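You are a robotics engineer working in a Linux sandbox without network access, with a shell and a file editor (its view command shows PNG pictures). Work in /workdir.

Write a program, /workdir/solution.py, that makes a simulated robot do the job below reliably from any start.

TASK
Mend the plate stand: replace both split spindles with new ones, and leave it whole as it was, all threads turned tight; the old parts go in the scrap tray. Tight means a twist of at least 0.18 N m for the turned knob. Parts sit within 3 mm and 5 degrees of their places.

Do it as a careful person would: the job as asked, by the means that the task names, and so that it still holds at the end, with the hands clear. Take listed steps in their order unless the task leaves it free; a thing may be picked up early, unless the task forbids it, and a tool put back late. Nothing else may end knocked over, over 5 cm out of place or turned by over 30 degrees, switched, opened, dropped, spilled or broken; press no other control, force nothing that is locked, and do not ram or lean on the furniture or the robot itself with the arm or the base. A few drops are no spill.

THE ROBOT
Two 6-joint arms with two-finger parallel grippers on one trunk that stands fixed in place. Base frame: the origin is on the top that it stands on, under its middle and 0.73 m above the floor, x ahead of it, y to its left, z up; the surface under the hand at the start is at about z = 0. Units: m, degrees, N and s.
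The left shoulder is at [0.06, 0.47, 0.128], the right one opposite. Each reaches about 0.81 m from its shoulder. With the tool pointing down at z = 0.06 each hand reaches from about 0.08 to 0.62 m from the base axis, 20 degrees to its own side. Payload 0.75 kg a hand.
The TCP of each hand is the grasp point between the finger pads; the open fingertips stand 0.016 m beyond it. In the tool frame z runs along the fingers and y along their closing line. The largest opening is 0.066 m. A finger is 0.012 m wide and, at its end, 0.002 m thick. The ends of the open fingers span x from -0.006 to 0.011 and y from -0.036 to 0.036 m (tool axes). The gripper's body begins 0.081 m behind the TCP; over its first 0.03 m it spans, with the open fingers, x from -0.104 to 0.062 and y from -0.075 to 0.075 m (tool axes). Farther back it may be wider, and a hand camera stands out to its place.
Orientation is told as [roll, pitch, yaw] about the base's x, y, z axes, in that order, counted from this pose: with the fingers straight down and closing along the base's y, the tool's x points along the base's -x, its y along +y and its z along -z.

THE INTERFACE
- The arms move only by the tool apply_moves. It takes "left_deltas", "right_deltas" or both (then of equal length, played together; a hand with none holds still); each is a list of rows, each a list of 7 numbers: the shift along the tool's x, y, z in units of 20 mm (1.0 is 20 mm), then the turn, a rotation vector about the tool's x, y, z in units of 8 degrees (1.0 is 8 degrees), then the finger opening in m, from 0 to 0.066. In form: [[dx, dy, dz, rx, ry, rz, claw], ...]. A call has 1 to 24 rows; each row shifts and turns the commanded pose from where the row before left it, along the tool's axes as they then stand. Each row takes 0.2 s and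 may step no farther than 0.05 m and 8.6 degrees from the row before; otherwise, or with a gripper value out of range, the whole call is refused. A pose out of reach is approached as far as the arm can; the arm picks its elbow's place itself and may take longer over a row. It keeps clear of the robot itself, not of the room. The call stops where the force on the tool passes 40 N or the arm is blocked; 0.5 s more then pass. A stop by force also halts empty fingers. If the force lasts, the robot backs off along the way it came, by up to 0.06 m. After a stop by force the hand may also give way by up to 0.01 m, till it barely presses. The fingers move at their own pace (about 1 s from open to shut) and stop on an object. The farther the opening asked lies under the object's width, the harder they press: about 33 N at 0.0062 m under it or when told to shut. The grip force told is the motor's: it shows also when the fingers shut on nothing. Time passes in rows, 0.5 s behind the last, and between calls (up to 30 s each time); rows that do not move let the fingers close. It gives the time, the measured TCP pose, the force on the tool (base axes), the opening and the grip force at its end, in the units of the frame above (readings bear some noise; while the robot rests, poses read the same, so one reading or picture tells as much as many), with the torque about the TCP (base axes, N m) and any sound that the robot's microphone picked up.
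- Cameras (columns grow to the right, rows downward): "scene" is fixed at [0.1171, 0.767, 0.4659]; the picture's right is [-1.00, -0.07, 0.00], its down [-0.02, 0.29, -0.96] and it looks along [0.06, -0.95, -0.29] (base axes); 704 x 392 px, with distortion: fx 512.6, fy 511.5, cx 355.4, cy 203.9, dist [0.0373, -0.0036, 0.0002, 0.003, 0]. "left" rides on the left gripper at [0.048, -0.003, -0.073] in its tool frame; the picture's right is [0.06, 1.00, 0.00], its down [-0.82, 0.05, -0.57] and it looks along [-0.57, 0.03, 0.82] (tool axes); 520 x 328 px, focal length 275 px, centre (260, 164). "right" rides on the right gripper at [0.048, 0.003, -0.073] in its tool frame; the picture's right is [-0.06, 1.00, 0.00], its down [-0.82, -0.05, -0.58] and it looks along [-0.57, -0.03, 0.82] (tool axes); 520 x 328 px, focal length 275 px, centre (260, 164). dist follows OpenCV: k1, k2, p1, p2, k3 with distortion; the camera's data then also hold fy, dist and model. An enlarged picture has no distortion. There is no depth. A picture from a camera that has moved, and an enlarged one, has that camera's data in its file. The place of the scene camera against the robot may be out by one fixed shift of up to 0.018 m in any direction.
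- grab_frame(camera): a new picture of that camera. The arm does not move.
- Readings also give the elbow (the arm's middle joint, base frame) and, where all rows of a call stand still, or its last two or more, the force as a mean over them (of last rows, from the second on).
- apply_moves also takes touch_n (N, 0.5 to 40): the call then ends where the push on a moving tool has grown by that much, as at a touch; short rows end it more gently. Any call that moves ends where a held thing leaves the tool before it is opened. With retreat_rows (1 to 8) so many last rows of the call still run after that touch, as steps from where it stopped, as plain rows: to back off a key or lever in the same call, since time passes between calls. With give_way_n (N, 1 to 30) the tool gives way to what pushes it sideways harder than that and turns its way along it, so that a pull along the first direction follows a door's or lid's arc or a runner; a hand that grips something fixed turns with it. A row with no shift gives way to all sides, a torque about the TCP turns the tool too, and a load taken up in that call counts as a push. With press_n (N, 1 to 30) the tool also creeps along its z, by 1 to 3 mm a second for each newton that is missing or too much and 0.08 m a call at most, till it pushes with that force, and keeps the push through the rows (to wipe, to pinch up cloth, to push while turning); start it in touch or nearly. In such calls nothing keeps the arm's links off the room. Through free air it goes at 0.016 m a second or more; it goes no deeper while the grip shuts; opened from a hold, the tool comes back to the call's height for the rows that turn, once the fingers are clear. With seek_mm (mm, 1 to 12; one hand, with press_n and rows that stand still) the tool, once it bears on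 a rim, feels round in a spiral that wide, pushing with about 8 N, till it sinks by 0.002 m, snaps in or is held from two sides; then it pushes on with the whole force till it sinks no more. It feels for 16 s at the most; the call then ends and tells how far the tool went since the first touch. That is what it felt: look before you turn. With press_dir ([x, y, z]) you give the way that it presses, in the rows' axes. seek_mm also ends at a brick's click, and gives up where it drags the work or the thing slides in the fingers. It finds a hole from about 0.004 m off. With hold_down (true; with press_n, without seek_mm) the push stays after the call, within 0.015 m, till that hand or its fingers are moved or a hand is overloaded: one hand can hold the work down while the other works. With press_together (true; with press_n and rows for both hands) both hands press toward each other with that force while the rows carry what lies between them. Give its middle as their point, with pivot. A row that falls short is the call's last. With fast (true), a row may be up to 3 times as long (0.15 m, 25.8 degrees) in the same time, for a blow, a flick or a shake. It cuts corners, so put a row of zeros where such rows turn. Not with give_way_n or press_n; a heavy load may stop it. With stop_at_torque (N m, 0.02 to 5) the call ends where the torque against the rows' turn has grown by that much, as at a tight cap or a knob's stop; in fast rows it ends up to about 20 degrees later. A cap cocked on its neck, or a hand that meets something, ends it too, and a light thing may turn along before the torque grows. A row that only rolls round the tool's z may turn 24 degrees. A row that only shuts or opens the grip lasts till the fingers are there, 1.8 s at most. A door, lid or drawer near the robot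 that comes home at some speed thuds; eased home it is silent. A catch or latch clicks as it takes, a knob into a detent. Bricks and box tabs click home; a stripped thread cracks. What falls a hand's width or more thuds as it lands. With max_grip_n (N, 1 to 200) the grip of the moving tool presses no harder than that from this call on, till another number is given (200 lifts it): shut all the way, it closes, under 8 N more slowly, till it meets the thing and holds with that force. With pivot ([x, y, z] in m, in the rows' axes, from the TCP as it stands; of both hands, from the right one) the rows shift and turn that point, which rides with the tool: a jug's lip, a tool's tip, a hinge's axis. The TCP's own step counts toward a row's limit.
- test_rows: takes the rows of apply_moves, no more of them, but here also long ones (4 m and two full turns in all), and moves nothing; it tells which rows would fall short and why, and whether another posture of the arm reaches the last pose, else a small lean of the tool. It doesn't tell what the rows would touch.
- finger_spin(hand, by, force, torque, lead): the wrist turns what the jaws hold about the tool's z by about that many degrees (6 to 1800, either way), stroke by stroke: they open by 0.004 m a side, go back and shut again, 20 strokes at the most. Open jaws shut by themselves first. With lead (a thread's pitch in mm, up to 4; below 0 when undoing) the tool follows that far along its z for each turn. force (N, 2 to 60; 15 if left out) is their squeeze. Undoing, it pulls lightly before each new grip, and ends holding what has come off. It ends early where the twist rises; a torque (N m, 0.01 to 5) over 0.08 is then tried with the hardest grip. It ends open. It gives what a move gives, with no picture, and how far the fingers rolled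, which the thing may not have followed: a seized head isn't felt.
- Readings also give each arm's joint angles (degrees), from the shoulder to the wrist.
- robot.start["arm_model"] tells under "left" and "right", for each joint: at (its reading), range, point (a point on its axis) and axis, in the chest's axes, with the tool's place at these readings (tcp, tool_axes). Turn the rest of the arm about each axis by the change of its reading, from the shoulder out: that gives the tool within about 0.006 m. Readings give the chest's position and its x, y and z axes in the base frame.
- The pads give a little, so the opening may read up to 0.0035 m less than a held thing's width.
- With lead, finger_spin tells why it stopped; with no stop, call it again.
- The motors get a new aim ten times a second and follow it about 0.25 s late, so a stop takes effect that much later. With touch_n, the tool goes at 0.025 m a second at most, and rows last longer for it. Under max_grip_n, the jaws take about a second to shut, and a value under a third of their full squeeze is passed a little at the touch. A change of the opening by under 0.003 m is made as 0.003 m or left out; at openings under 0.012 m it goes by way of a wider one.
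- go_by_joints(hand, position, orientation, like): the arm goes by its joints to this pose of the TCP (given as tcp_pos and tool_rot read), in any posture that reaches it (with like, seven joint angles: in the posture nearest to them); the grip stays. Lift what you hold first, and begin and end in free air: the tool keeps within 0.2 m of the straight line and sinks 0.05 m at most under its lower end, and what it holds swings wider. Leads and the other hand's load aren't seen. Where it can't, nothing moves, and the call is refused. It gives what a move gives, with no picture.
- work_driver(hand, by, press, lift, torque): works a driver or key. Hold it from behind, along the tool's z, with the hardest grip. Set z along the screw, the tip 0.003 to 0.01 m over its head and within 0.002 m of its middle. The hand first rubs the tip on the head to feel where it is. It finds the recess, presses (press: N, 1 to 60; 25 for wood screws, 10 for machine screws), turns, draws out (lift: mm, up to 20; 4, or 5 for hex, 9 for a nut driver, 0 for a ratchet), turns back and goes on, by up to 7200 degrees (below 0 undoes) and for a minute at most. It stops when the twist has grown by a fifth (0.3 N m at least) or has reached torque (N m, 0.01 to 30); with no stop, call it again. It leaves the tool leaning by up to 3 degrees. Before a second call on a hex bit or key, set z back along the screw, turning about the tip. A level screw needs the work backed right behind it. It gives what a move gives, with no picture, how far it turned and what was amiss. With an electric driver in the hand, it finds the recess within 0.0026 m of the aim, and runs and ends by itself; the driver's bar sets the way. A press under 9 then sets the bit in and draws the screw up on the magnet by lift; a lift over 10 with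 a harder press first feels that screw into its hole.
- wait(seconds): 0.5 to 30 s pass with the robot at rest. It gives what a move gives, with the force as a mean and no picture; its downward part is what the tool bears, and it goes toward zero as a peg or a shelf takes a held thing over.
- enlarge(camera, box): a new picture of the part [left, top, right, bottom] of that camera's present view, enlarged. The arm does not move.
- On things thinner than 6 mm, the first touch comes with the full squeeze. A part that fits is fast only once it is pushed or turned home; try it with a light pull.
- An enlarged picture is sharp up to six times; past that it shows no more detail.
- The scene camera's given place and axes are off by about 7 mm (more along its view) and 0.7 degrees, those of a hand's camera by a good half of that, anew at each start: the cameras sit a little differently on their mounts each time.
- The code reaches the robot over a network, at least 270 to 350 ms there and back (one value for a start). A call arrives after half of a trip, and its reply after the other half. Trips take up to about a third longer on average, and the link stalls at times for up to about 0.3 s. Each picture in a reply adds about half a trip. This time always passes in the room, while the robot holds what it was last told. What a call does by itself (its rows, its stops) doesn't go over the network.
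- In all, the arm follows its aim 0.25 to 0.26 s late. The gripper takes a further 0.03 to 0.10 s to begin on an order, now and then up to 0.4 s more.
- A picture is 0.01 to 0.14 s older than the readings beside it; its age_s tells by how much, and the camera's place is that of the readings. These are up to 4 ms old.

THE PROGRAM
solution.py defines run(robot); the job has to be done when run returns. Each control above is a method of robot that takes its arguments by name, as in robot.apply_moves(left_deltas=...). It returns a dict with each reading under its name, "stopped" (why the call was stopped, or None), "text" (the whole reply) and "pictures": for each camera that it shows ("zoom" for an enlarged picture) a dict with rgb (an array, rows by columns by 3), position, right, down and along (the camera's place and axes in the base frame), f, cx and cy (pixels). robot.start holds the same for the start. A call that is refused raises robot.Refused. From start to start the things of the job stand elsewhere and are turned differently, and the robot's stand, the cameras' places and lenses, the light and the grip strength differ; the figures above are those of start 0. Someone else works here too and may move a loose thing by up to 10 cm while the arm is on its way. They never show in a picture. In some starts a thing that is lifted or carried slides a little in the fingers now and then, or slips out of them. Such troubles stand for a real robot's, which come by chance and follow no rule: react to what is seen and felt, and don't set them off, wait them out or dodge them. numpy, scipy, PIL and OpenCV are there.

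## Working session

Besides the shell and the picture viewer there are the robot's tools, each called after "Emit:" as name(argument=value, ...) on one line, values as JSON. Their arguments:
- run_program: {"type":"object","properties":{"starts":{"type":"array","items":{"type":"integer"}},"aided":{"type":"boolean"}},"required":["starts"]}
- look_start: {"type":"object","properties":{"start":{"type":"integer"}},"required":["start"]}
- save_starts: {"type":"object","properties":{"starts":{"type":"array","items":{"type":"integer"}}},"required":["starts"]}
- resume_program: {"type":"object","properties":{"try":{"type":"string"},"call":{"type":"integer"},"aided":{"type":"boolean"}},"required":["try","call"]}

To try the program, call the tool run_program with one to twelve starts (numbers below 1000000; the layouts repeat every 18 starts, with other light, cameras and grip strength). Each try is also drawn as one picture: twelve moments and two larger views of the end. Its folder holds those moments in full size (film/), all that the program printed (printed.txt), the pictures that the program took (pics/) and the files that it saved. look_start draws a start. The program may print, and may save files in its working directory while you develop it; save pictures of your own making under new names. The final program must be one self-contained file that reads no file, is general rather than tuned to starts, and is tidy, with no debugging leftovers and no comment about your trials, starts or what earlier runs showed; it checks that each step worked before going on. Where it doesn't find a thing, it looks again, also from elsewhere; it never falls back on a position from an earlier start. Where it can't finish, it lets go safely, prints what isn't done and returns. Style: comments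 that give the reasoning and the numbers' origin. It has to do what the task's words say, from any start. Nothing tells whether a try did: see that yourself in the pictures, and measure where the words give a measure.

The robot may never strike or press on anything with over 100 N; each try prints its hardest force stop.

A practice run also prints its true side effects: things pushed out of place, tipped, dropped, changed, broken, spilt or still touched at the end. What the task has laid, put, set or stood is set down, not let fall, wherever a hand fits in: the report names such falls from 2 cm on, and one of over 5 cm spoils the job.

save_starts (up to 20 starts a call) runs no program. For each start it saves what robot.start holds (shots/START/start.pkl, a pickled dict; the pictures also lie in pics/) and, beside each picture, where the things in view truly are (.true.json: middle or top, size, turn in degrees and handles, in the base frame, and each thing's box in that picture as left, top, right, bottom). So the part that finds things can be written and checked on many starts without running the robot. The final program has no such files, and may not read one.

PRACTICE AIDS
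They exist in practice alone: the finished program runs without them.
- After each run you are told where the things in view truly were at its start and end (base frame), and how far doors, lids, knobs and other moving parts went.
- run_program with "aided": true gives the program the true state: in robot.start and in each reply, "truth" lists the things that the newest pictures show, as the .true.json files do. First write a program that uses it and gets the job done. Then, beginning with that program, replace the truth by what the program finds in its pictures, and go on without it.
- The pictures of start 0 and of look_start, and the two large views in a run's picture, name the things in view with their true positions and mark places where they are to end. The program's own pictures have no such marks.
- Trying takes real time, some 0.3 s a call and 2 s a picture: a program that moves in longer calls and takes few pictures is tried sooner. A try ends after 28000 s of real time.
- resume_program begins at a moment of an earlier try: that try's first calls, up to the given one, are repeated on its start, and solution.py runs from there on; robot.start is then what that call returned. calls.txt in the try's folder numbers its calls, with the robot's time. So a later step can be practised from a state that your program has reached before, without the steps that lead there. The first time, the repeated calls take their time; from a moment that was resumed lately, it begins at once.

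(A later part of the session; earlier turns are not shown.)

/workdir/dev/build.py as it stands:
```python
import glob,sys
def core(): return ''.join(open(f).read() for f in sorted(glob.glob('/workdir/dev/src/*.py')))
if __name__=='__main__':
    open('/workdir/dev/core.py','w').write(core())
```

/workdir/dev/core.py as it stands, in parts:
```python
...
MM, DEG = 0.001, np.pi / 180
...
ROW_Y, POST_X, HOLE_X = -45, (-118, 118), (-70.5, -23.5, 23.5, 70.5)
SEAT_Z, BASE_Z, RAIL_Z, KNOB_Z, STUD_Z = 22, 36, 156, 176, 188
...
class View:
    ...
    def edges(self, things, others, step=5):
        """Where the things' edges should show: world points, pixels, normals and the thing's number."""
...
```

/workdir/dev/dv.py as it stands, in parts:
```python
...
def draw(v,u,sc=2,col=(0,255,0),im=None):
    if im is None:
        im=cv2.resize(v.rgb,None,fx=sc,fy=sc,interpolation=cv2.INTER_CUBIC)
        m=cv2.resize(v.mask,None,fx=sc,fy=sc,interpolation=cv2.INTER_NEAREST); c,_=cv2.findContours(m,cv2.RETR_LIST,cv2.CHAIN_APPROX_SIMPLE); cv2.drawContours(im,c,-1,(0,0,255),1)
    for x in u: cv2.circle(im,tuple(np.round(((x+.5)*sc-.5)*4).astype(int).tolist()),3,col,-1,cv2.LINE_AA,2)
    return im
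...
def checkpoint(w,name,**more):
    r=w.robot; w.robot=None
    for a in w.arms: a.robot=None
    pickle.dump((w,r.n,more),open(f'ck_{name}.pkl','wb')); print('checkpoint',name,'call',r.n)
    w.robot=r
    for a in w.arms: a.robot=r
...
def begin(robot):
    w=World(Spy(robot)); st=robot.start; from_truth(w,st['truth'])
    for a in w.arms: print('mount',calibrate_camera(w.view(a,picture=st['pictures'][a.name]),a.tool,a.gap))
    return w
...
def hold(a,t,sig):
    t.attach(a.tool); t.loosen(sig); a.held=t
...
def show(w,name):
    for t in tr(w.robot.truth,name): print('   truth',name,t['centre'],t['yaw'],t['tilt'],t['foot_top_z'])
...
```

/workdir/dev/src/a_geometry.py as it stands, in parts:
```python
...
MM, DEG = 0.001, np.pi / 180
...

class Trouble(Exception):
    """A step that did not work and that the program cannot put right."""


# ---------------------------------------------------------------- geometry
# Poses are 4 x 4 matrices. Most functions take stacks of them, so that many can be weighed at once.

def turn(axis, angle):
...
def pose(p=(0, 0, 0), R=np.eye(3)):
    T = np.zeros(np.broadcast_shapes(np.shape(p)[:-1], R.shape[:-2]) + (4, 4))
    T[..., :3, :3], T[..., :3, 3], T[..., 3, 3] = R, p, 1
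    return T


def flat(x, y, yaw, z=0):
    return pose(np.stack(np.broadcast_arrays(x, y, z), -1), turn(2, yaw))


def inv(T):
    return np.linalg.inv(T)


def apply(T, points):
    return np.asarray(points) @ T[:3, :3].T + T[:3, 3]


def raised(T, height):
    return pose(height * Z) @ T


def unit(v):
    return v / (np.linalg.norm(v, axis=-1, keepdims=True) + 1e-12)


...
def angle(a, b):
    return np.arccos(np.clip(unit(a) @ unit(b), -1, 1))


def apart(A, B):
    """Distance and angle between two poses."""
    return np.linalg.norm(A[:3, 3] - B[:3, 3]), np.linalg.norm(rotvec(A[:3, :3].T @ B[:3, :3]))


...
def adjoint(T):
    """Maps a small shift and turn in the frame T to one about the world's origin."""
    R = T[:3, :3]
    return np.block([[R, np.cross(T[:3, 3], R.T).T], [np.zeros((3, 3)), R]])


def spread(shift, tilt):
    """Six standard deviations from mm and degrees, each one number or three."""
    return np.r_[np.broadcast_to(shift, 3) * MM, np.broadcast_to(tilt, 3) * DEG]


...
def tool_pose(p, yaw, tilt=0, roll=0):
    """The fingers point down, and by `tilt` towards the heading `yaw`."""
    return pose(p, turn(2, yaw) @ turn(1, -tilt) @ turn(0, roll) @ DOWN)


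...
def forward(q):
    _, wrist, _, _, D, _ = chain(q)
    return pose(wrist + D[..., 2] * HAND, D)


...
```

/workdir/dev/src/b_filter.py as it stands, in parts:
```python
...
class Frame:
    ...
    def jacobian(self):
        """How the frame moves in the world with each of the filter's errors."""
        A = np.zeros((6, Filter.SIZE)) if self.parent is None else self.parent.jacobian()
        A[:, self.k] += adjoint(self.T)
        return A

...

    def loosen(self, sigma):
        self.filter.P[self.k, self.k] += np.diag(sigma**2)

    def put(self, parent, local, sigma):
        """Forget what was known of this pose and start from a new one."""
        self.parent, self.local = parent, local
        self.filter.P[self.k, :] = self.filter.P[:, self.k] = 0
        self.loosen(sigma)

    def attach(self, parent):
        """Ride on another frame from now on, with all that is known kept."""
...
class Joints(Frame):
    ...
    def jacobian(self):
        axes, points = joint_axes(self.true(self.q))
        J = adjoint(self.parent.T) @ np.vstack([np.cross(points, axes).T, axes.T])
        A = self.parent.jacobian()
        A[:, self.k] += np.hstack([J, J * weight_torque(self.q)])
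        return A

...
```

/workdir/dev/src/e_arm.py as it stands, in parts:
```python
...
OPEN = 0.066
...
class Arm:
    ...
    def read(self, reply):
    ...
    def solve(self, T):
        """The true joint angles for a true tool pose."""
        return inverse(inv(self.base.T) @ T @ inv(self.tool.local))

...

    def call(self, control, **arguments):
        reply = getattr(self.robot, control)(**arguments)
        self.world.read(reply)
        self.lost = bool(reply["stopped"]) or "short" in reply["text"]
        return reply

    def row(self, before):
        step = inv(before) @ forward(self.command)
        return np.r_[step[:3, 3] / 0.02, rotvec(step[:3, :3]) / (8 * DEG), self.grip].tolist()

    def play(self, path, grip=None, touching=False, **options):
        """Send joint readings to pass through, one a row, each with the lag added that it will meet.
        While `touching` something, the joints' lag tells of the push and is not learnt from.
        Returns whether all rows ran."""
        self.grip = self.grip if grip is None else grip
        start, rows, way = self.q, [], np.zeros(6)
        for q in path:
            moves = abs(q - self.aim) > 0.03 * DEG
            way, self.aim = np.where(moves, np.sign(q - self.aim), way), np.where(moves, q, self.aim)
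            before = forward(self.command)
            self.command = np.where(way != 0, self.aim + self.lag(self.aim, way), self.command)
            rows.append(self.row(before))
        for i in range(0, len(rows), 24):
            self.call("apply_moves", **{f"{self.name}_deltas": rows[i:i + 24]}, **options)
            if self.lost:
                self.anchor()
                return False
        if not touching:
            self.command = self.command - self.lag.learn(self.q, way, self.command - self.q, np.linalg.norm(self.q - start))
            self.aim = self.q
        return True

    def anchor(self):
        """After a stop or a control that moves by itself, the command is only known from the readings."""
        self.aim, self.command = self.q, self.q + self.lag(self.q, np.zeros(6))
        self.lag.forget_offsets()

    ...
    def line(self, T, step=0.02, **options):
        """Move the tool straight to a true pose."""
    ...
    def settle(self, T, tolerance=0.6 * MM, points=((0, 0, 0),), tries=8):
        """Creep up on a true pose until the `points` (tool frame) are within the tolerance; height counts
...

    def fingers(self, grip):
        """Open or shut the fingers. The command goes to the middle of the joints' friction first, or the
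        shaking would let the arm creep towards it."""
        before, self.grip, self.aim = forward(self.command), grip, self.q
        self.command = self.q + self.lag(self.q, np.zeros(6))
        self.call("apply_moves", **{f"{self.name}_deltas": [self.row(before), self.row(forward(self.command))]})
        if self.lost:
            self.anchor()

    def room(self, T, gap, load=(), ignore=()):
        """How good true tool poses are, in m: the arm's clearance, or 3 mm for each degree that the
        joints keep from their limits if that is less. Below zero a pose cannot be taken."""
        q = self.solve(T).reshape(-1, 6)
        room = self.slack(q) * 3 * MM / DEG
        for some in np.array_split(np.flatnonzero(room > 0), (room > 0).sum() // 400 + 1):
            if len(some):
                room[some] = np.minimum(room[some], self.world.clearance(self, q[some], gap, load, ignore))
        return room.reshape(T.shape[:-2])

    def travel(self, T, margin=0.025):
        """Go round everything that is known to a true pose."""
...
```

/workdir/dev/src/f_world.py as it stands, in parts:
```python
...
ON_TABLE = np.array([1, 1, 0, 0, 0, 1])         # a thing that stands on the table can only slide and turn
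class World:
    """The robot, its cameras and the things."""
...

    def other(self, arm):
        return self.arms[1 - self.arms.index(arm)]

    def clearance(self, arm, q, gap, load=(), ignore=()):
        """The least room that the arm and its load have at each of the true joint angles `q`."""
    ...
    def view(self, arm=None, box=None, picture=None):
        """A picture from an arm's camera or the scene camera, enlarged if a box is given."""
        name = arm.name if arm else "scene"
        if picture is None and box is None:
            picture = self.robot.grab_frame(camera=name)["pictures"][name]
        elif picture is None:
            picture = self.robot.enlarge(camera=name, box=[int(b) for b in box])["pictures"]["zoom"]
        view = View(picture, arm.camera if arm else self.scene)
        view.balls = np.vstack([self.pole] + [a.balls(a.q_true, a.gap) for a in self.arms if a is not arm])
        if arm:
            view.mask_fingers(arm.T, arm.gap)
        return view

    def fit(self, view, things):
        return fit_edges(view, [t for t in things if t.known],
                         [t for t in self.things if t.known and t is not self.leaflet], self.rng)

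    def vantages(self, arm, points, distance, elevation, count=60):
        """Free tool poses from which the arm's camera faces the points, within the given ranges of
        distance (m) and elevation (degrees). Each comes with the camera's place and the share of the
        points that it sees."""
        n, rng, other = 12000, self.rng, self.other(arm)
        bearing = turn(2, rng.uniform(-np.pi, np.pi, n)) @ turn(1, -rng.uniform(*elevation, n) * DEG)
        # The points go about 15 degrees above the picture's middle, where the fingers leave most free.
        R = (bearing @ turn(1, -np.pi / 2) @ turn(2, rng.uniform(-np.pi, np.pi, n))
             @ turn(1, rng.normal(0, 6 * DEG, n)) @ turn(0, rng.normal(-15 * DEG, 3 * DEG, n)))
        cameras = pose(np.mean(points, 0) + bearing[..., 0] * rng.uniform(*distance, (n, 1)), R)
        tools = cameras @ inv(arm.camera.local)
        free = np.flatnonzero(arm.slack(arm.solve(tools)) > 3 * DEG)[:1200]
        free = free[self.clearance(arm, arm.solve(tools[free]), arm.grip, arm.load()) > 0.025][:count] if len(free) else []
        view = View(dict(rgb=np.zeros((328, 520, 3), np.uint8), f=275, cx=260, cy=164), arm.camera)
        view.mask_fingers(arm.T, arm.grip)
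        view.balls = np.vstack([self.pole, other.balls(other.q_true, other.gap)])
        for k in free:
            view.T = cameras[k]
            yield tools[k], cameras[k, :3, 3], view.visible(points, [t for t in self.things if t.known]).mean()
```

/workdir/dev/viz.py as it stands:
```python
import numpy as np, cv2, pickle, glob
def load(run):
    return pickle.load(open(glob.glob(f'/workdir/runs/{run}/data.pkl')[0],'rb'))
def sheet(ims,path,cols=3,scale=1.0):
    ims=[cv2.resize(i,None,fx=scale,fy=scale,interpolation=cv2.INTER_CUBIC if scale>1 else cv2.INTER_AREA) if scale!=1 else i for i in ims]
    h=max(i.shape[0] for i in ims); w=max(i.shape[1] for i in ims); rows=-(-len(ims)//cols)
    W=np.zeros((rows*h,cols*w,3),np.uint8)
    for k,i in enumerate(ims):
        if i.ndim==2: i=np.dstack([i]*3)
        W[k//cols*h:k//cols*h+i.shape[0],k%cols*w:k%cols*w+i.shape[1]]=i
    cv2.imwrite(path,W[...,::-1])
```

```bash
cd /workdir; head -14 runs/030_start0/printed.txt | cut -c1-290
```

```text
['stopped', 'text', 'taken', 'truth', 'pictures']
taken
[ -60.34   40.55   34.91   -9.12   87.39 -163.65]
tan [2.34 0.62 0.49 0.41 0.13 0.12 0.26] rad [-0.83  0.6  -0.65 -1.85 -1.39  2.36 -0.08] z [  3.91   5.87 -11.02] rot [0.34 0.11 0.22]
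tan [ 2.32  1.76  0.26  0.22  0.1  -0.8  -0.75] rad [-0.59  0.42 -0.52 -0.65  0.58  0.22  0.11] z [ 1.13 -1.72 -2.42] rot [ 0.24  0.12 -0.09]
tan [ 1.64  1.75  1.03  0.27 -0.93 -0.93 -0.96] rad [-0.27  0.21 -0.51  0.    0.56 -0.66 -1.37] z [ 1.2  -1.43 -1.34] rot [ 0.53 -0.3  -0.24]
tan [ 2.02  1.09  0.56  0.4   0.24  0.35 -0.34] rad [-0.59  0.24 -0.17 -0.3  -0.42  0.71 -0.85] z [ 1.66  0.9  -3.87] rot [ 0.28 -0.07 -0.07]
[ -57.59   28.43   51.38   -9.95   84.02 -160.78]
tan [ 2.87  1.8   1.1   0.17 -0.5  -0.73 -0.73] rad [-0.16  0.19  0.09 -0.44  0.43 -0.25 -0.28] z [ 2.81 -0.9  -1.41] rot [-0.61 -0.41 -0.48]
tan [ 1.17  0.88  0.79  0.79 -0.42 -0.41 -0.75] rad [-0.52 -0.62 -0.67  0.29  0.77  0.34  0.08] z [ 1.08 -2.75 -3.07] rot [ 0.4   0.42 -0.06]
tan [ 2.35  0.86 -0.29 -0.29 -0.33 -0.25 -0.44] rad [-0.9  -0.41  0.29 -0.02 -0.17 -0.51  0.42] z [ 1.93  0.23 -0.25] rot [-0.17  0.19  0.14]
tan [ 1.56  1.02  0.99  0.29 -0.18 -0.41 -0.52] rad [-0.65 -0.71  0.18  1.22  0.04 -1.22 -2.67] z [-3.07 -3.61 -2.43] rot [ 1.1   0.48 -0.18]
[ -48.9     7.56   81.4   -11.96   75.59 -150.94]
tan [-2.69  1.96  2.27  2.57 -0.13 -0.29  0.05] rad [ 0.38 -1.27 -0.08  1.21 -0.46 -0.57  0.25] z [-0.54 -0.54 -1.8 ] rot [-0.46 -0.04 -0.6 ]
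```

```bash
cd /workdir; python3 - <<'E'
p='dev/src/e_arm.py'; s=open(p).read()
a="self.command = np.where(way != 0, self.aim + self.lag(self.aim, way), self.command)"
assert a in s
s=s.replace(a,"self.command = self.aim + self.lag(self.aim, way)\n            if getattr(self,'old',0): self.command = np.where(way != 0, self.command, c0)")
s=s.replace("            before = forward(self.command)\n            self.command = self.aim","            before = forward(self.command); c0=self.command\n            self.command = self.aim")
open('/tmp/e_arm.bak','w').write(open(p).read()); open(p,'w').write(s)
E
python3 dev/build.py; cp /tmp/e_arm.bak dev/src/e_arm.py
cat > solution.py <<'E'
import sys; sys.path.insert(0,'/workdir/dev')
from dv import *
def run(robot):
    w=begin(robot); L,R=w.arms; R.travel(tool_pose((.25,-.35,.3),0))
    for t in w.things: t.known=False
    pts=[(0,0,.128),(0,0,.128),(0,0,.03)]; pt=pts[0]
    for q3 in(48,62,85):
        T=forward(np.array([-20,0,q3,-10,0,30])*DEG); q=np.array([-15,{48:15,62:5,85:-5}[q3],q3,-10,0,30.]); q[4]=175-q[1]-q[2]; T=L.base.T@forward(q*DEG)
        L.travel(raised(T,.01))
        for old in(1,0):
            L.old=old; N=[];E=[];D=[]
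            for k in range(6):
                L.line(raised(T,.004)@pose(w.rng.normal(size=3)*.001)); n=w.robot.n; e=L.settle(T,.0007,pts); N.append(w.robot.n-n); E.append(e*1000)
                L.line(raised(T,-.004),touching=True); D.append((apply(L.T,pt)-apply(T,pt))*1000+[0,0,4])
            D=np.array(D); print(q3,'old',old,N,np.array(E),'lat',np.hypot(D[:,0],D[:,1]),'z',D[:,2])
E
```

```text
(no output)
```

Emit:
run_program(starts=[0,2], aided=true)

```text
start 0: the program ran to its end; ended at 279 s after 249 calls; force stops 0; side effects: none; picture: runs/031_start0/film.png
truly, at the start (base frame, m): plate stand middle [0.367, -0.047, 0.094], turned -90.0 degrees; top rail middle [0.322, -0.047, 0.166], turned -90.0 degrees; spindle middle [0.107, 0.15, 0.082], turned -118.0 degrees; spindle middle [0.322, -0.024, 0.096], turned -90.0 degrees; spindle middle [0.153, 0.126, 0.082], turned -18.0 degrees; spindle middle [0.322, -0.118, 0.096], turned -90.0 degrees; turned knob middle [0.322, 0.071, 0.193], turned -90.0 degrees; turned knob middle [0.322, -0.165, 0.193], turned -90.0 degrees; split spindle middle [0.322, 0.023, 0.096], turned -90.0 degrees; split spindle middle [0.322, -0.071, 0.096], turned -90.0 degrees; scrap tray top [0.26, -0.255, 0.004], turned -90.0 degrees; spindle block middle [0.13, 0.138, 0.011], turned -118.0 degrees; scrap tray middle [0.26, -0.255, 0.015], turned -90.0 degrees; plate stand leaflet middle [0.577, 0.017, 0.133], turned -93.0 degrees
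truly, at the end (base frame, m): plate stand middle [0.367, -0.047, 0.094], turned -90.0 degrees; top rail middle [0.322, -0.047, 0.166], turned -90.0 degrees; spindle middle [0.107, 0.15, 0.082], turned -118.0 degrees; spindle middle [0.322, -0.024, 0.096], turned -90.0 degrees; spindle middle [0.153, 0.126, 0.082], turned -18.0 degrees; spindle middle [0.322, -0.118, 0.096], turned -90.0 degrees; turned knob middle [0.322, 0.071, 0.193], turned -90.0 degrees; turned knob middle [0.322, -0.165, 0.193], turned -90.0 degrees; split spindle middle [0.322, 0.023, 0.096], turned -90.0 degrees; split spindle middle [0.322, -0.071, 0.096], turned -90.0 degrees; scrap tray top [0.26, -0.255, 0.004], turned -90.0 degrees; scrap tray middle [0.26, -0.255, 0.015], turned -90.0 degrees; plate stand leaflet middle [0.577, 0.017, 0.133], turned -93.0 degrees; spindle block middle [0.13, 0.138, 0.011], turned -118.0 degrees
mount 0.8282376331425646
mount 0.8451859046646922
48 old 1 [7, 5, 1, 8, 3, 2] [0.57 0.4  0.68 1.16 0.61 0.67] lat [0.82 1.09 0.93 1.9  0.51 0.84] z [0.53 0.41 0.13 0.54 0.47 0.31]
48 old 0 [1, 7, 4, 5, 2, 8] [0.7  0.35 0.31 0.69 0.59 1.17] lat [0.61 0.3  0.97 0.45 0.4  1.  ] z [ 0.59 -0.09  0.41 -0.51  0.43  0.49]
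62 old 1 [1, 1, 8, 7, 7, 1] [0.64 0.57 1.95 0.59 0.65 0.6 ] lat [1.43 1.32 1.16 0.63 0.59 0.4 ] z [0.03 0.53 1.81 0.5  0.84 0.85]
62 old 0 [1, 3, 3, 6, 8, 5] [0.3  0.54 0.46 0.63 0.78 0.21] lat [0.63 1.09 0.79 0.81 1.41 0.48] z [1.1  1.41 0.92 0.37 0.11 0.26]
85 old 1 [5, 8, 8, 4, 2, 2] [0.67 1.96 0.71 0.54 0.6  0.69] lat [1.45 1.52 0.96 0.77 0.88 0.37] z [-0.33  0.35  0.37  0.69 -0.89  0.96]
85 old 0 [8, 8, 1, 8, 7, 8] [0.6  0.84 0.45 0.73 0.61 1.32] lat [0.46 0.53 0.76 0.56 0.69 0.56] z [1.97 1.26 1.48 1.29 0.85 0.8 ]

start 2: the program ran to its end; ended at 264 s after 252 calls; force stops 0; side effects: none; picture: runs/031_start2/film.png
truly, at the start (base frame, m): plate stand middle [0.256, -0.042, 0.094], turned -100.0 degrees; top rail middle [0.212, -0.034, 0.166], turned -100.0 degrees; spindle middle [0.001, 0.142, 0.082], turned -81.0 degrees; spindle middle [0.216, -0.011, 0.096], turned -100.0 degrees; spindle middle [0.052, 0.149, 0.082], turned 19.0 degrees; spindle middle [0.2, -0.104, 0.096], turned -100.0 degrees; turned knob middle [0.232, 0.082, 0.193], turned -100.0 degrees; turned knob middle [0.192, -0.151, 0.193], turned -100.0 degrees; split spindle middle [0.224, 0.035, 0.096], turned -100.0 degrees; split spindle middle [0.208, -0.057, 0.096], turned -100.0 degrees; scrap tray top [0.16, -0.255, 0.004], turned -90.0 degrees; plate stand leaflet middle [0.485, -0.08, 0.133], turned -88.0 degrees; scrap tray middle [0.16, -0.255, 0.015], turned -90.0 degrees; spindle block middle [0.027, 0.145, 0.011], turned -81.0 degrees
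truly, at the end (base frame, m): plate stand middle [0.256, -0.042, 0.094], turned -100.0 degrees; top rail middle [0.212, -0.034, 0.166], turned -100.0 degrees; spindle middle [0.001, 0.142, 0.082], turned -81.0 degrees; spindle middle [0.216, -0.011, 0.096], turned -100.0 degrees; spindle middle [0.052, 0.149, 0.082], turned 19.0 degrees; spindle middle [0.2, -0.104, 0.096], turned -100.0 degrees; turned knob middle [0.232, 0.082, 0.193], turned -100.0 degrees; turned knob middle [0.192, -0.151, 0.193], turned -100.0 degrees; split spindle middle [0.224, 0.035, 0.096], turned -100.0 degrees; split spindle middle [0.208, -0.057, 0.096], turned -100.0 degrees; scrap tray top [0.16, -0.255, 0.004], turned -90.0 degrees; scrap tray middle [0.16, -0.255, 0.015], turned -90.0 degrees; plate stand leaflet middle [0.485, -0.08, 0.133], turned -88.0 degrees
mount 0.8367529141157674
mount 0.803389102300532
48 old 1 [6, 8, 4, 7, 5, 2] [0.62 1.31 0.69 0.61 0.68 0.62] lat [1.86 2.37 2.11 2.09 1.31 1.61] z [-0.38 -0.26  1.39  1.53  0.79  0.87]
48 old 0 [8, 1, 4, 2, 7, 3] [0.8  0.66 0.59 0.58 0.47 0.51] lat [1.78 1.96 1.76 1.12 1.29 1.72] z [-0.06 -0.06  0.44  1.08 -0.93 -0.32]
62 old 1 [8, 7, 8, 8, 2, 4] [1.34 0.53 1.54 1.32 0.28 0.6 ] lat [2.   1.35 0.68 0.32 0.65 1.15] z [-1.33  0.83  0.75  0.7   0.21  1.07]
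62 old 0 [8, 6, 5, 2, 6, 1] [0.5  0.53 0.53 0.61 0.61 0.55] lat [1.77 0.73 1.08 0.56 1.3  1.01] z [1.1  1.08 0.79 0.49 0.01 0.1 ]
85 old 1 [4, 1, 8, 8, 5, 6] [0.55 0.45 1.03 0.31 0.61 0.55] lat [0.6  0.54 0.43 0.92 1.3  0.18] z [ 0.3   0.51 -1.05  0.75 -1.98  0.18]
85 old 0 [2, 1, 6, 4, 4, 5] [0.4  0.66 0.57 0.49 0.47 0.68] lat [0.37 0.56 1.6  1.28 0.47 1.23] z [ 0.53  1.45  1.16 -1.81  0.63  2.04]
```

```bash
cd /workdir; python3 - <<'E'
def edit(p):
    global s,path; path=p; s=open(p).read()
def rep(a,b):
    global s
    assert s.count(a)==1,(a,s.count(a)); s=s.replace(a,b)
def done(): open(path,'w').write(s)
edit('dev/src/a_geometry.py')
rep('''class Trouble(Exception):
    """A step that did not work and that the program cannot put right."""
''','''class Trouble(Exception):
    """A step did not work. It is tried again a few times, from a new look at things."""


class Slipped(Trouble):
    """What a hand held has left its fingers."""
''')
done()
edit('dev/src/b_filter.py')
rep('''    def loosen(self, sigma):
        self.filter.P[self.k, self.k] += np.diag(sigma**2)
''','''    def loosen(self, sigma, about=None):
        """It may have moved by so much, along and about its own axes or those of the world pose `about`."""
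        A = np.eye(len(sigma)) if about is None else adjoint(inv(self.T) @ about)
        self.filter.P[self.k, self.k] += A * sigma**2 @ A.T

    def doubt(self, other, point):
        """The covariance of where a world point on this frame lies against another frame."""
        A = self.jacobian() - other.jacobian()
        J = A[:3] + np.cross(A[3:].T, point).T
        return J @ self.filter.P @ J.T
''')
done()
edit('dev/src/e_arm.py')
rep('''            self.command = np.where(way != 0, self.aim + self.lag(self.aim, way), self.command)
            rows.append(self.row(before))
''','''            self.command = self.aim + self.lag(self.aim, way)
            rows.append(self.row(before))
        self.resting = False
''')
a=s.index('    def fingers(self'); b=s.index('    def room(self')
s=s[:a]+'''    def rest(self, grip=None):
        """Put the command in the middle of the joints' friction; at its edge the arm creeps by up to
        0.5 mm a second. Then open or shut the fingers, if asked."""
        if self.resting and grip in (None, self.grip):
            return
        before, self.aim = forward(self.command), self.q
        self.command = self.q + self.lag(self.q, np.zeros(6))
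        rows = [self.row(before)]
        if grip is not None:
            self.grip = grip
            rows.append(self.row(forward(self.command)))
        self.send(rows)
        self.resting = True

    def roll(self, by, **options):
        """Turn the last joint alone; rows that only roll may take 24 degrees."""
        count = int(abs(by) / (23 * DEG)) + 1
        self.command = self.command + [0, 0, 0, 0, 0, by]
        ran = self.send([[0, 0, 0, 0, 0, by / count / (8 * DEG), self.grip]] * count, **options)
        self.aim = self.q
        return ran

'''+s[b:]
a=s.index('    def call(self'); b=s.index('    def row(self')
s=s[:a]+'''    def send(self, rows, **options):
        """Returns whether all rows ran."""
        for i in range(0, len(rows), 24):
            reply = self.robot.apply_moves(**{f"{self.name}_deltas": rows[i:i + 24]}, **options)
            ran = not reply["stopped"] and "short" not in reply["text"]
            self.world.read(reply)
            if not ran:
                self.anchor()
            self.world.check_grips()
            if not ran:
                return False
        return True

'''+s[b:]
rep('''        for i in range(0, len(rows), 24):
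            self.call("apply_moves", **{f"{self.name}_deltas": rows[i:i + 24]}, **options)
            if self.lost:
                self.anchor()
                return False
''','''        if not self.send(rows, **options):
            return False
''')
rep('''    def play(self, path, grip=None, touching=False, **options):''','''    def play(self, path, touching=False, **options):''')
rep('''        self.grip = self.grip if grip is None else grip
        start, rows''','''        start, rows''')
rep('''        """After a stop or a control that moves by itself, the command is only known from the readings."""
        self.aim, self.command = self.q, self.q + self.lag(self.q, np.zeros(6))
''','''        """At the start and after a stop, the command is only known from the readings."""
        self.aim, self.command, self.resting = self.q, self.q + self.lag(self.q, np.zeros(6)), True
''')
done()
edit('dev/src/f_world.py')
rep('''    def other(self, arm):''','''    def check_grips(self):
        for arm in self.arms:
            if arm.held and arm.gap < 0.004:
                thing, arm.held = arm.held, None
                thing.attach(None)
                thing.known = False
                raise Slipped(f"the {thing.name} slipped out of the {arm.name} hand")

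    def other(self, arm):''')
rep('''        name = arm.name if arm else "scene"
''','''        name = arm.name if arm else "scene"
        if picture is None:
            for each in self.arms:
                each.rest()
''')
rep('''    def vantages(''','''    def look(self, arm=None, box=None):
        view = self.view(arm, box)
        return self.fit(view, [t for t in self.things if t not in (self.leaflet, self.tray)])

    def vantages(''')
done()
E
cat > dev/src/g_job.py <<'E'


# ------------------------------------------------------------------ the job

def spins(T, count=48):
    """A round thing's pose, turned about its own axis in equal steps."""
    return T @ flat(0, 0, np.arange(count) * 2 * np.pi / count)


def grasps(height, tilts):
    """Tool poses in a thing's frame, closing along its y on the point `height` mm up its z. The pads'
    middle lies 2 mm along the tool's x from the TCP, and a little beyond it they hold best."""
    return tool_pose(height * MM * Z, 0, np.array(tilts) * DEG) @ pose((-2 * MM, 0, -3 * MM))


NUDGED = spread(0.7, 0.3) * ON_TABLE                # what a touch may do to a light thing on the table
SHIFTED = spread((1, 0.3, 1), (0.7, 3, 0.7))        # and to a thing in the fingers, in the tool's axes


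class Job:
    def __init__(self, world):
        self.world, self.arms, self.stand = world, world.arms, world.stand

    # ---- planning

    def merit(self, arm, tools, gap, ignore, lift=0.04):
        """How well the arm can work at these tool poses and come down to them, in m of clearance.
        A stretched elbow or wrist turns the motors' scatter into millimetres, so it counts against."""
        q = np.nan_to_num(arm.solve(tools))
        room = np.minimum(arm.room(tools, gap, ignore=ignore), arm.room(raised(tools, lift), gap, ignore=ignore))
        stretch = np.maximum(0, 80 - q[..., 2] / DEG)**2 / 400 + np.maximum(0, 35 - q[..., 4] / DEG)**2 / 200
        return np.where(room > 2 * MM, np.minimum(room, 14 * MM) - stretch * MM, -1)

    def choose(self, thing, holds, stations, gap, liking=0, arms=None):
        """The arm and the grasp that suit all stations best, and the pose to use at each.
        A station is a stack of poses of the thing that are all as good as each other."""
        options = []
        for arm in arms or self.arms:
            merits = [self.merit(arm, poses @ holds[:, None], gap, [thing]) for poses in stations]
            best = np.array([m.max(1) for m in merits])
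            score = best.min(0) + 0.3 * best.mean(0) + liking
            k = score.argmax()
            options.append((score[k], arm, holds[k], [poses[m[k].argmax()] for poses, m in zip(stations, merits)]))
        score, *choice = max(options, key=lambda o: o[0])
        if score < -0.5:
            raise Trouble(f"no hand can get at the {thing.name}")
        return choice

    def withdraw(self, arm):
        """Take a hand out of the way, high up in front of its own shoulder."""
        side = np.sign(arm.shoulder[1, 3])
        places = np.array([tool_pose((x, side * y, 0.3), 0) for x in (0.22, 0.3) for y in (0.4, 0.46)])
        if min(apart(arm.T, T)[0] for T in places) > 0.03:
            arm.travel(places[np.minimum(arm.room(places, OPEN), 0.06).argmax()])

    # ---- handling

    def pick(self, arm, thing, at, hold, width):
        """Take the thing, standing as in `at`, with the tool at `hold`; it is `width` across there."""
        world, grasp = self.world, inv(thing.T) @ at @ hold
        self.withdraw(world.other(arm))
        arm.rest(width + 0.016)
        arm.travel(raised(thing.T @ grasp, 0.06))
        world.look(arm)
        arm.line(raised(thing.T @ grasp, 0.032))
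        world.look(arm)
        arm.line(thing.T @ grasp, step=0.008)
        arm.settle(thing.T @ grasp, 0.9 * MM, tries=4)
        arm.rest(0)
        if not width - 0.0045 < arm.gap < width + 0.002:
            arm.rest(width + 0.016)
            arm.line(raised(arm.T, 0.05))
            raise Trouble(f"the fingers missed the {thing.name}")
        under = thing.parent
        thing.attach(arm.tool)
        arm.held = thing
        thing.loosen(spread(1, 1.5), arm.T)
        if under:
            under.loosen(NUDGED)

    def release(self, arm, parent, local, sigma):
        thing, arm.held = arm.held, None
        arm.rest(arm.gap + 0.018)
        thing.put(parent, local, sigma)
        arm.line(raised(arm.T, 0.045), step=0.012)

    def watch(self, arm, points, again):
        """Look from the side at what the arm holds, with the other hand's camera. Best is to look along
        the fingers' closing line, about which the thing may have swung; `again` asks for a new side."""
        world, other = self.world, self.world.other(arm)
        target = points.mean(0)
        if again or not self.watching:
            other.rest(OPEN)
            options = []
            for T, eye, seen in world.vantages(other, points, (0.14, 0.34), (8, 50), 120):
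                sight = unit(target - eye)
                score = 2 * seen + abs(sight @ arm.T[:3, 1]) - np.linalg.norm(target - eye) - 0.5 * abs(sight[2])
                score -= sum(0.7 * max(0, sight @ old)**4 for old in self.watching)
                options.append((score, T, sight))
            if not options:
                raise Trouble(f"the {other.name} hand finds no place to look from")
            _, T, sight = max(options, key=lambda o: o[0])
            self.watching.append(sight)
            other.travel(T)
        world.look(other)
        world.look(arm)

    def fit_on(self, arm, seat, entry, points):
        """Lower what the arm holds until it has gone into or over its mate, which it meets `entry` above
        its seat (a pose on the stand). `points` (the thing's frame) are what has to be in line.
        A landing scatters by about 1 mm and the fits take 1.4 mm, so it may need a few."""
        world, thing, bias = self.world, arm.held, np.zeros(3)

        def over(height):
            return pose(height * Z - bias) @ self.stand.T @ seat @ inv(thing.local)

        def offset():
            return (apply(thing.T, points) - apply(self.stand.T @ seat, points)).mean(0)

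        self.watching = []
        arm.line(over(entry + 6 * MM))
        for attempt in range(12):
            thing.loosen(SHIFTED, arm.T)
            self.watch(arm, apply(self.stand.T @ seat, np.r_[points + entry * Z, points + (entry + 0.01) * Z]), attempt % 3 == 2)
            for _ in range(2):
                arm.settle(over(entry + 2.5 * MM), 0.6 * MM, apply(thing.local, points))
                before = offset()
                arm.line(over(entry - 1 * MM), touching=True)
                bias[:2] += 0.3 * (offset() - before)[:2]
                print('   land', attempt, before * 1000, offset() * 1000, arm.force)
                arm.line(over(entry - 5 * MM), step=0.002, touching=True)
                print('   down', offset() * 1000, arm.force)
                self.stand.loosen(NUDGED)
                if offset()[2] < entry - 2.5 * MM:
                    return
                arm.line(over(entry + 5 * MM), touching=True)
                break
        raise Trouble(f"the {thing.name} does not go into its place")

    # ---- the steps

    def insert(self, spindle, hole):
        seat = pose(np.array([HOLE_X[hole], ROW_Y, SEAT_Z]) * MM)
        tilts = np.arange(-55, 56, 5)
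        arm, hold, (at, goal) = self.choose(spindle, grasps(128, tilts), [spins(spindle.T), spins(self.stand.T @ seat)],
                                            0.029, -abs(tilts) * 0.03 * MM)
        print(arm.name, np.degrees(angle(hold[:3, 2], -Z)), arm.solve(at @ hold) / DEG, arm.solve(goal @ hold) / DEG)
        seat = inv(self.stand.T) @ goal @ inv(at) @ spindle.T
        self.pick(arm, spindle, at, hold, 0.013)
        arm.line(raised(arm.T, 0.03), step=0.006)
        arm.travel(raised(self.stand.T @ seat, 0.04) @ inv(spindle.local))
        self.world.look(arm)
        self.fit_on(arm, seat, (BASE_Z - SEAT_Z) * MM, np.array([[0, 0, 0], [0, 0, 0], [0, 0, 0], [0, 0, 0.1]]))
        arm.line(self.stand.T @ seat @ inv(spindle.local), step=0.003, touching=True)
        print('   home', (inv(self.stand.T @ seat) @ spindle.T)[:3, 3] * 1000, arm.force)
        self.release(arm, self.stand, seat, spread(0.3, 0.3))
E
python3 dev/build.py
cat >> dev/dv.py <<'E'
_look=World.look
def look(w,arm=None,box=None):
    v=w.view(arm,box); th=[t for t in w.things if t not in(w.leaflet,w.tray) and t.known]; r=w.fit(v,th)
    print(f'#{w.robot.n} pic',arm.name if arm else 'scene','sur %.1f'%getattr(v,'surprise',0),' '.join(f'{t.name[:7]}:{n}/{s:.2f}' for t,(n,s) in r.items() if n>15 and (s<.6 or t is w.stand or t.parent is not w.stand)),flush=True)
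    im=draw(v,v.edges(th,[t for t in w.things if t.known and t is not w.leaflet])[1],sc=2 if arm else 1.5); cv2.putText(im,f'{w.robot.n}',(5,20),0,.7,(255,255,0),2)
    cv2.imwrite(f'o{w.robot.n:03d}.jpg',im[...,::-1])
    pickle.dump(dict(rgb=v.rgb,f=v.f,centre=v.centre,T=v.T,things=[(t.name,t.T) for t in w.things],known=[t.known for t in w.things],mask=v.mask,balls=v.balls,tool=arm.T if arm else None,gap=arm.gap if arm else None),open(f'v{w.robot.n:03d}.pkl','wb'))
    return r
World.look=look
_resume2=resume
def resume(robot,run,name):
    w,m=_resume2(robot,run,name)
    for a in w.arms: a.resting=getattr(a,'resting',False)
    return w,m
E
cat > solution.py <<'E'
import sys; sys.path.insert(0,'/workdir/dev')
from dv import *
def run(robot):
    w,_=resume(robot,'019_start0','g'); L,R=w.arms; j=Job(w)
    j.insert(w.spares[1],2); show(w,'spindle')
    j.insert(w.spares[0],0); w.look(L); show(w,'spindle')
    checkpoint(w,'j')
E
```

```text
(no output)
```

Emit:
resume_program(try="019_start0", call=232, aided=true)

```text
start 0: the program ran to its end; ended at 627 s after 78 calls; force stops 0; side effects: none; picture: runs/032_start0/film.png
truly, at the start (base frame, m): plate stand middle [0.367, -0.047, 0.094], turned -90.0 degrees; top rail middle [0.322, -0.047, 0.166], turned -90.0 degrees; spindle middle [0.107, 0.15, 0.082], turned -118.0 degrees; spindle middle [0.322, -0.024, 0.096], turned -90.0 degrees; spindle middle [0.153, 0.126, 0.082], turned -18.0 degrees; spindle middle [0.322, -0.118, 0.096], turned -90.0 degrees; turned knob middle [0.322, 0.071, 0.193], turned -90.0 degrees; turned knob middle [0.322, -0.165, 0.193], turned -90.0 degrees; split spindle middle [0.322, 0.023, 0.096], turned -90.0 degrees; split spindle middle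 [0.322, -0.071, 0.096], turned -90.0 degrees; scrap tray top [0.26, -0.255, 0.004], turned -90.0 degrees; spindle block middle [0.13, 0.138, 0.011], turned -118.0 degrees; scrap tray middle [0.26, -0.255, 0.015], turned -90.0 degrees; plate stand leaflet middle [0.577, 0.017, 0.133], turned -93.0 degrees
truly, at the end (base frame, m): plate stand middle [0.369, -0.051, 0.094], turned -92.0 degrees; top rail middle [0.211, -0.03, 0.01], turned -91.0 degrees; spindle middle [0.326, 0.02, 0.096], turned -7.0 degrees; spindle middle [0.325, -0.027, 0.096], turned -92.0 degrees; spindle middle [0.323, -0.074, 0.096], turned 130.0 degrees; spindle middle [0.322, -0.12, 0.096], turned -92.0 degrees; turned knob middle [0.241, 0.246, 0.017], turned 12.0 degrees; turned knob middle [0.139, -0.252, 0.017], turned 126.0 degrees; split spindle middle [0.26, -0.269, 0.011], turned -87.0 degrees; scrap tray top [0.263, -0.256, 0.004], turned -90.0 degrees; scrap tray middle [0.263, -0.256, 0.015], turned -90.0 degrees; plate stand leaflet middle [0.577, 0.017, 0.133], turned -93.0 degrees; spindle block middle [0.13, 0.139, 0.011], turned -118.0 degrees
left 25.00000000024577 [-70.56  17.94  87.96  -6.    99.35 168.  ] [-59.19  38.35  51.92 -14.34  69.69  34.92]
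#238 pic left sur 1.2 new spi:69/0.83 new spi:41/0.80
#241 pic left sur 1.6 knob:24/0.83 spindle:23/0.80 new spi:63/0.86 new spi:64/0.84
#248 pic left sur 2.6 plate s:334/0.79 top rai:30/0.84 knob:25/0.78 new spi:79/0.82
#255 pic right sur 7.3 plate s:656/0.80 top rai:24/0.83 new spi:49/0.80
#256 pic left sur 1.6 plate s:410/0.79 top rai:46/0.86 knob:21/0.80 new spi:65/0.81
   land 0 [ 0.64 -1.11 16.03] [ 0.39 -1.69 16.1 ] [-2.9  4.7  0. ]
   down [-1.41  0.92  5.91] [-1.9  2.9  1. ]
   home [-0.81 -0.07  0.67] [ 10.1 -15.3   4.7]
   truth spindle [0.107, 0.15, 0.082] -118.0 0 [0.008, 0.156]
   truth spindle [0.325, -0.027, 0.096] -92.0 0 [0.022, 0.17]
   truth spindle [0.323, -0.074, 0.096] 130.0 0 [0.022, 0.17]
   truth spindle [0.322, -0.12, 0.096] -92.0 0 [0.022, 0.17]
left 15.000000000427692 [-72.6    2.02 107.48 -12.57  80.77 -48.76] [ -55.87   24.32   73.19   -7.74   70.08 -150.  ]
#276 pic left sur 1.9 plate s:95/0.76 top rai:38/0.80 spindle:76/0.87 new spi:85/0.68
#279 pic left sur 2.8 plate s:53/0.77 top rai:37/0.84 spindle:76/0.86 new spi:101/0.70
#288 pic left sur 1.7 plate s:296/0.78 top rai:77/0.85 new spi:76/0.75
#295 pic right sur 3.4 plate s:459/0.83 new spi:54/0.86
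#296 pic left sur 2.1 plate s:308/0.79 top rai:79/0.84 new spi:76/0.77
   land 0 [-0.12 -0.02 17.06] [ 1.16 -0.12 14.83] [ 1.  -0.5  3.9]
   down [-0.48 -0.16  9.65] [-0.2 -0.8  2.4]
   home [-0.02 -1.39  1.64] [-0.4 -2.5  4.1]
#310 pic left sur 1.7 plate s:374/0.77 top rai:68/0.86 knob:27/0.83
   truth spindle [0.326, 0.02, 0.096] -7.0 0 [0.022, 0.17]
   truth spindle [0.325, -0.027, 0.096] -92.0 0 [0.022, 0.17]
   truth spindle [0.323, -0.074, 0.096] 130.0 0 [0.022, 0.17]
   truth spindle [0.322, -0.12, 0.096] -92.0 0 [0.022, 0.17]
checkpoint j call 310
```

```bash
cd /workdir; ls; ls dev dev/src; wc -l dev/src/*.py dev/*.py; cat solution.py
```

```text
dev
pics
runs
shots
solution.py
start0
dev:
__pycache__
build.py
core.py
dv.py
ex.py
models.py
ov.py
src
t1.py
t10.py
t11.py
t2.py
t3.py
t4.py
t5.py
t6.py
t7.py
t8.py
t9.py
vis.py
viz.py

dev/src:
a_geometry.py
b_filter.py
c_shapes.py
d_vision.py
e_arm.py
f_world.py
g_job.py
   151 dev/src/a_geometry.py
   122 dev/src/b_filter.py
   130 dev/src/c_shapes.py
   215 dev/src/d_vision.py
   283 dev/src/e_arm.py
   105 dev/src/f_world.py
   156 dev/src/g_job.py
     4 dev/build.py
  1162 dev/core.py
   142 dev/dv.py
    94 dev/ex.py
    11 dev/models.py
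     9 dev/ov.py
     7 dev/t1.py
    13 dev/t10.py
    18 dev/t11.py
    28 dev/t2.py
    11 dev/t3.py
    41 dev/t4.py
    15 dev/t5.py
    14 dev/t6.py
    51 dev/t7.py
    15 dev/t8.py
    14 dev/t9.py
   138 dev/vis.py
    11 dev/viz.py
  2960 total
import sys; sys.path.insert(0,'/workdir/dev')
from dv import *
def run(robot):
    w,_=resume(robot,'019_start0','g'); L,R=w.arms; j=Job(w)
    j.insert(w.spares[1],2); show(w,'spindle')
    j.insert(w.spares[0],0); w.look(L); show(w,'spindle')
    checkpoint(w,'j')
```

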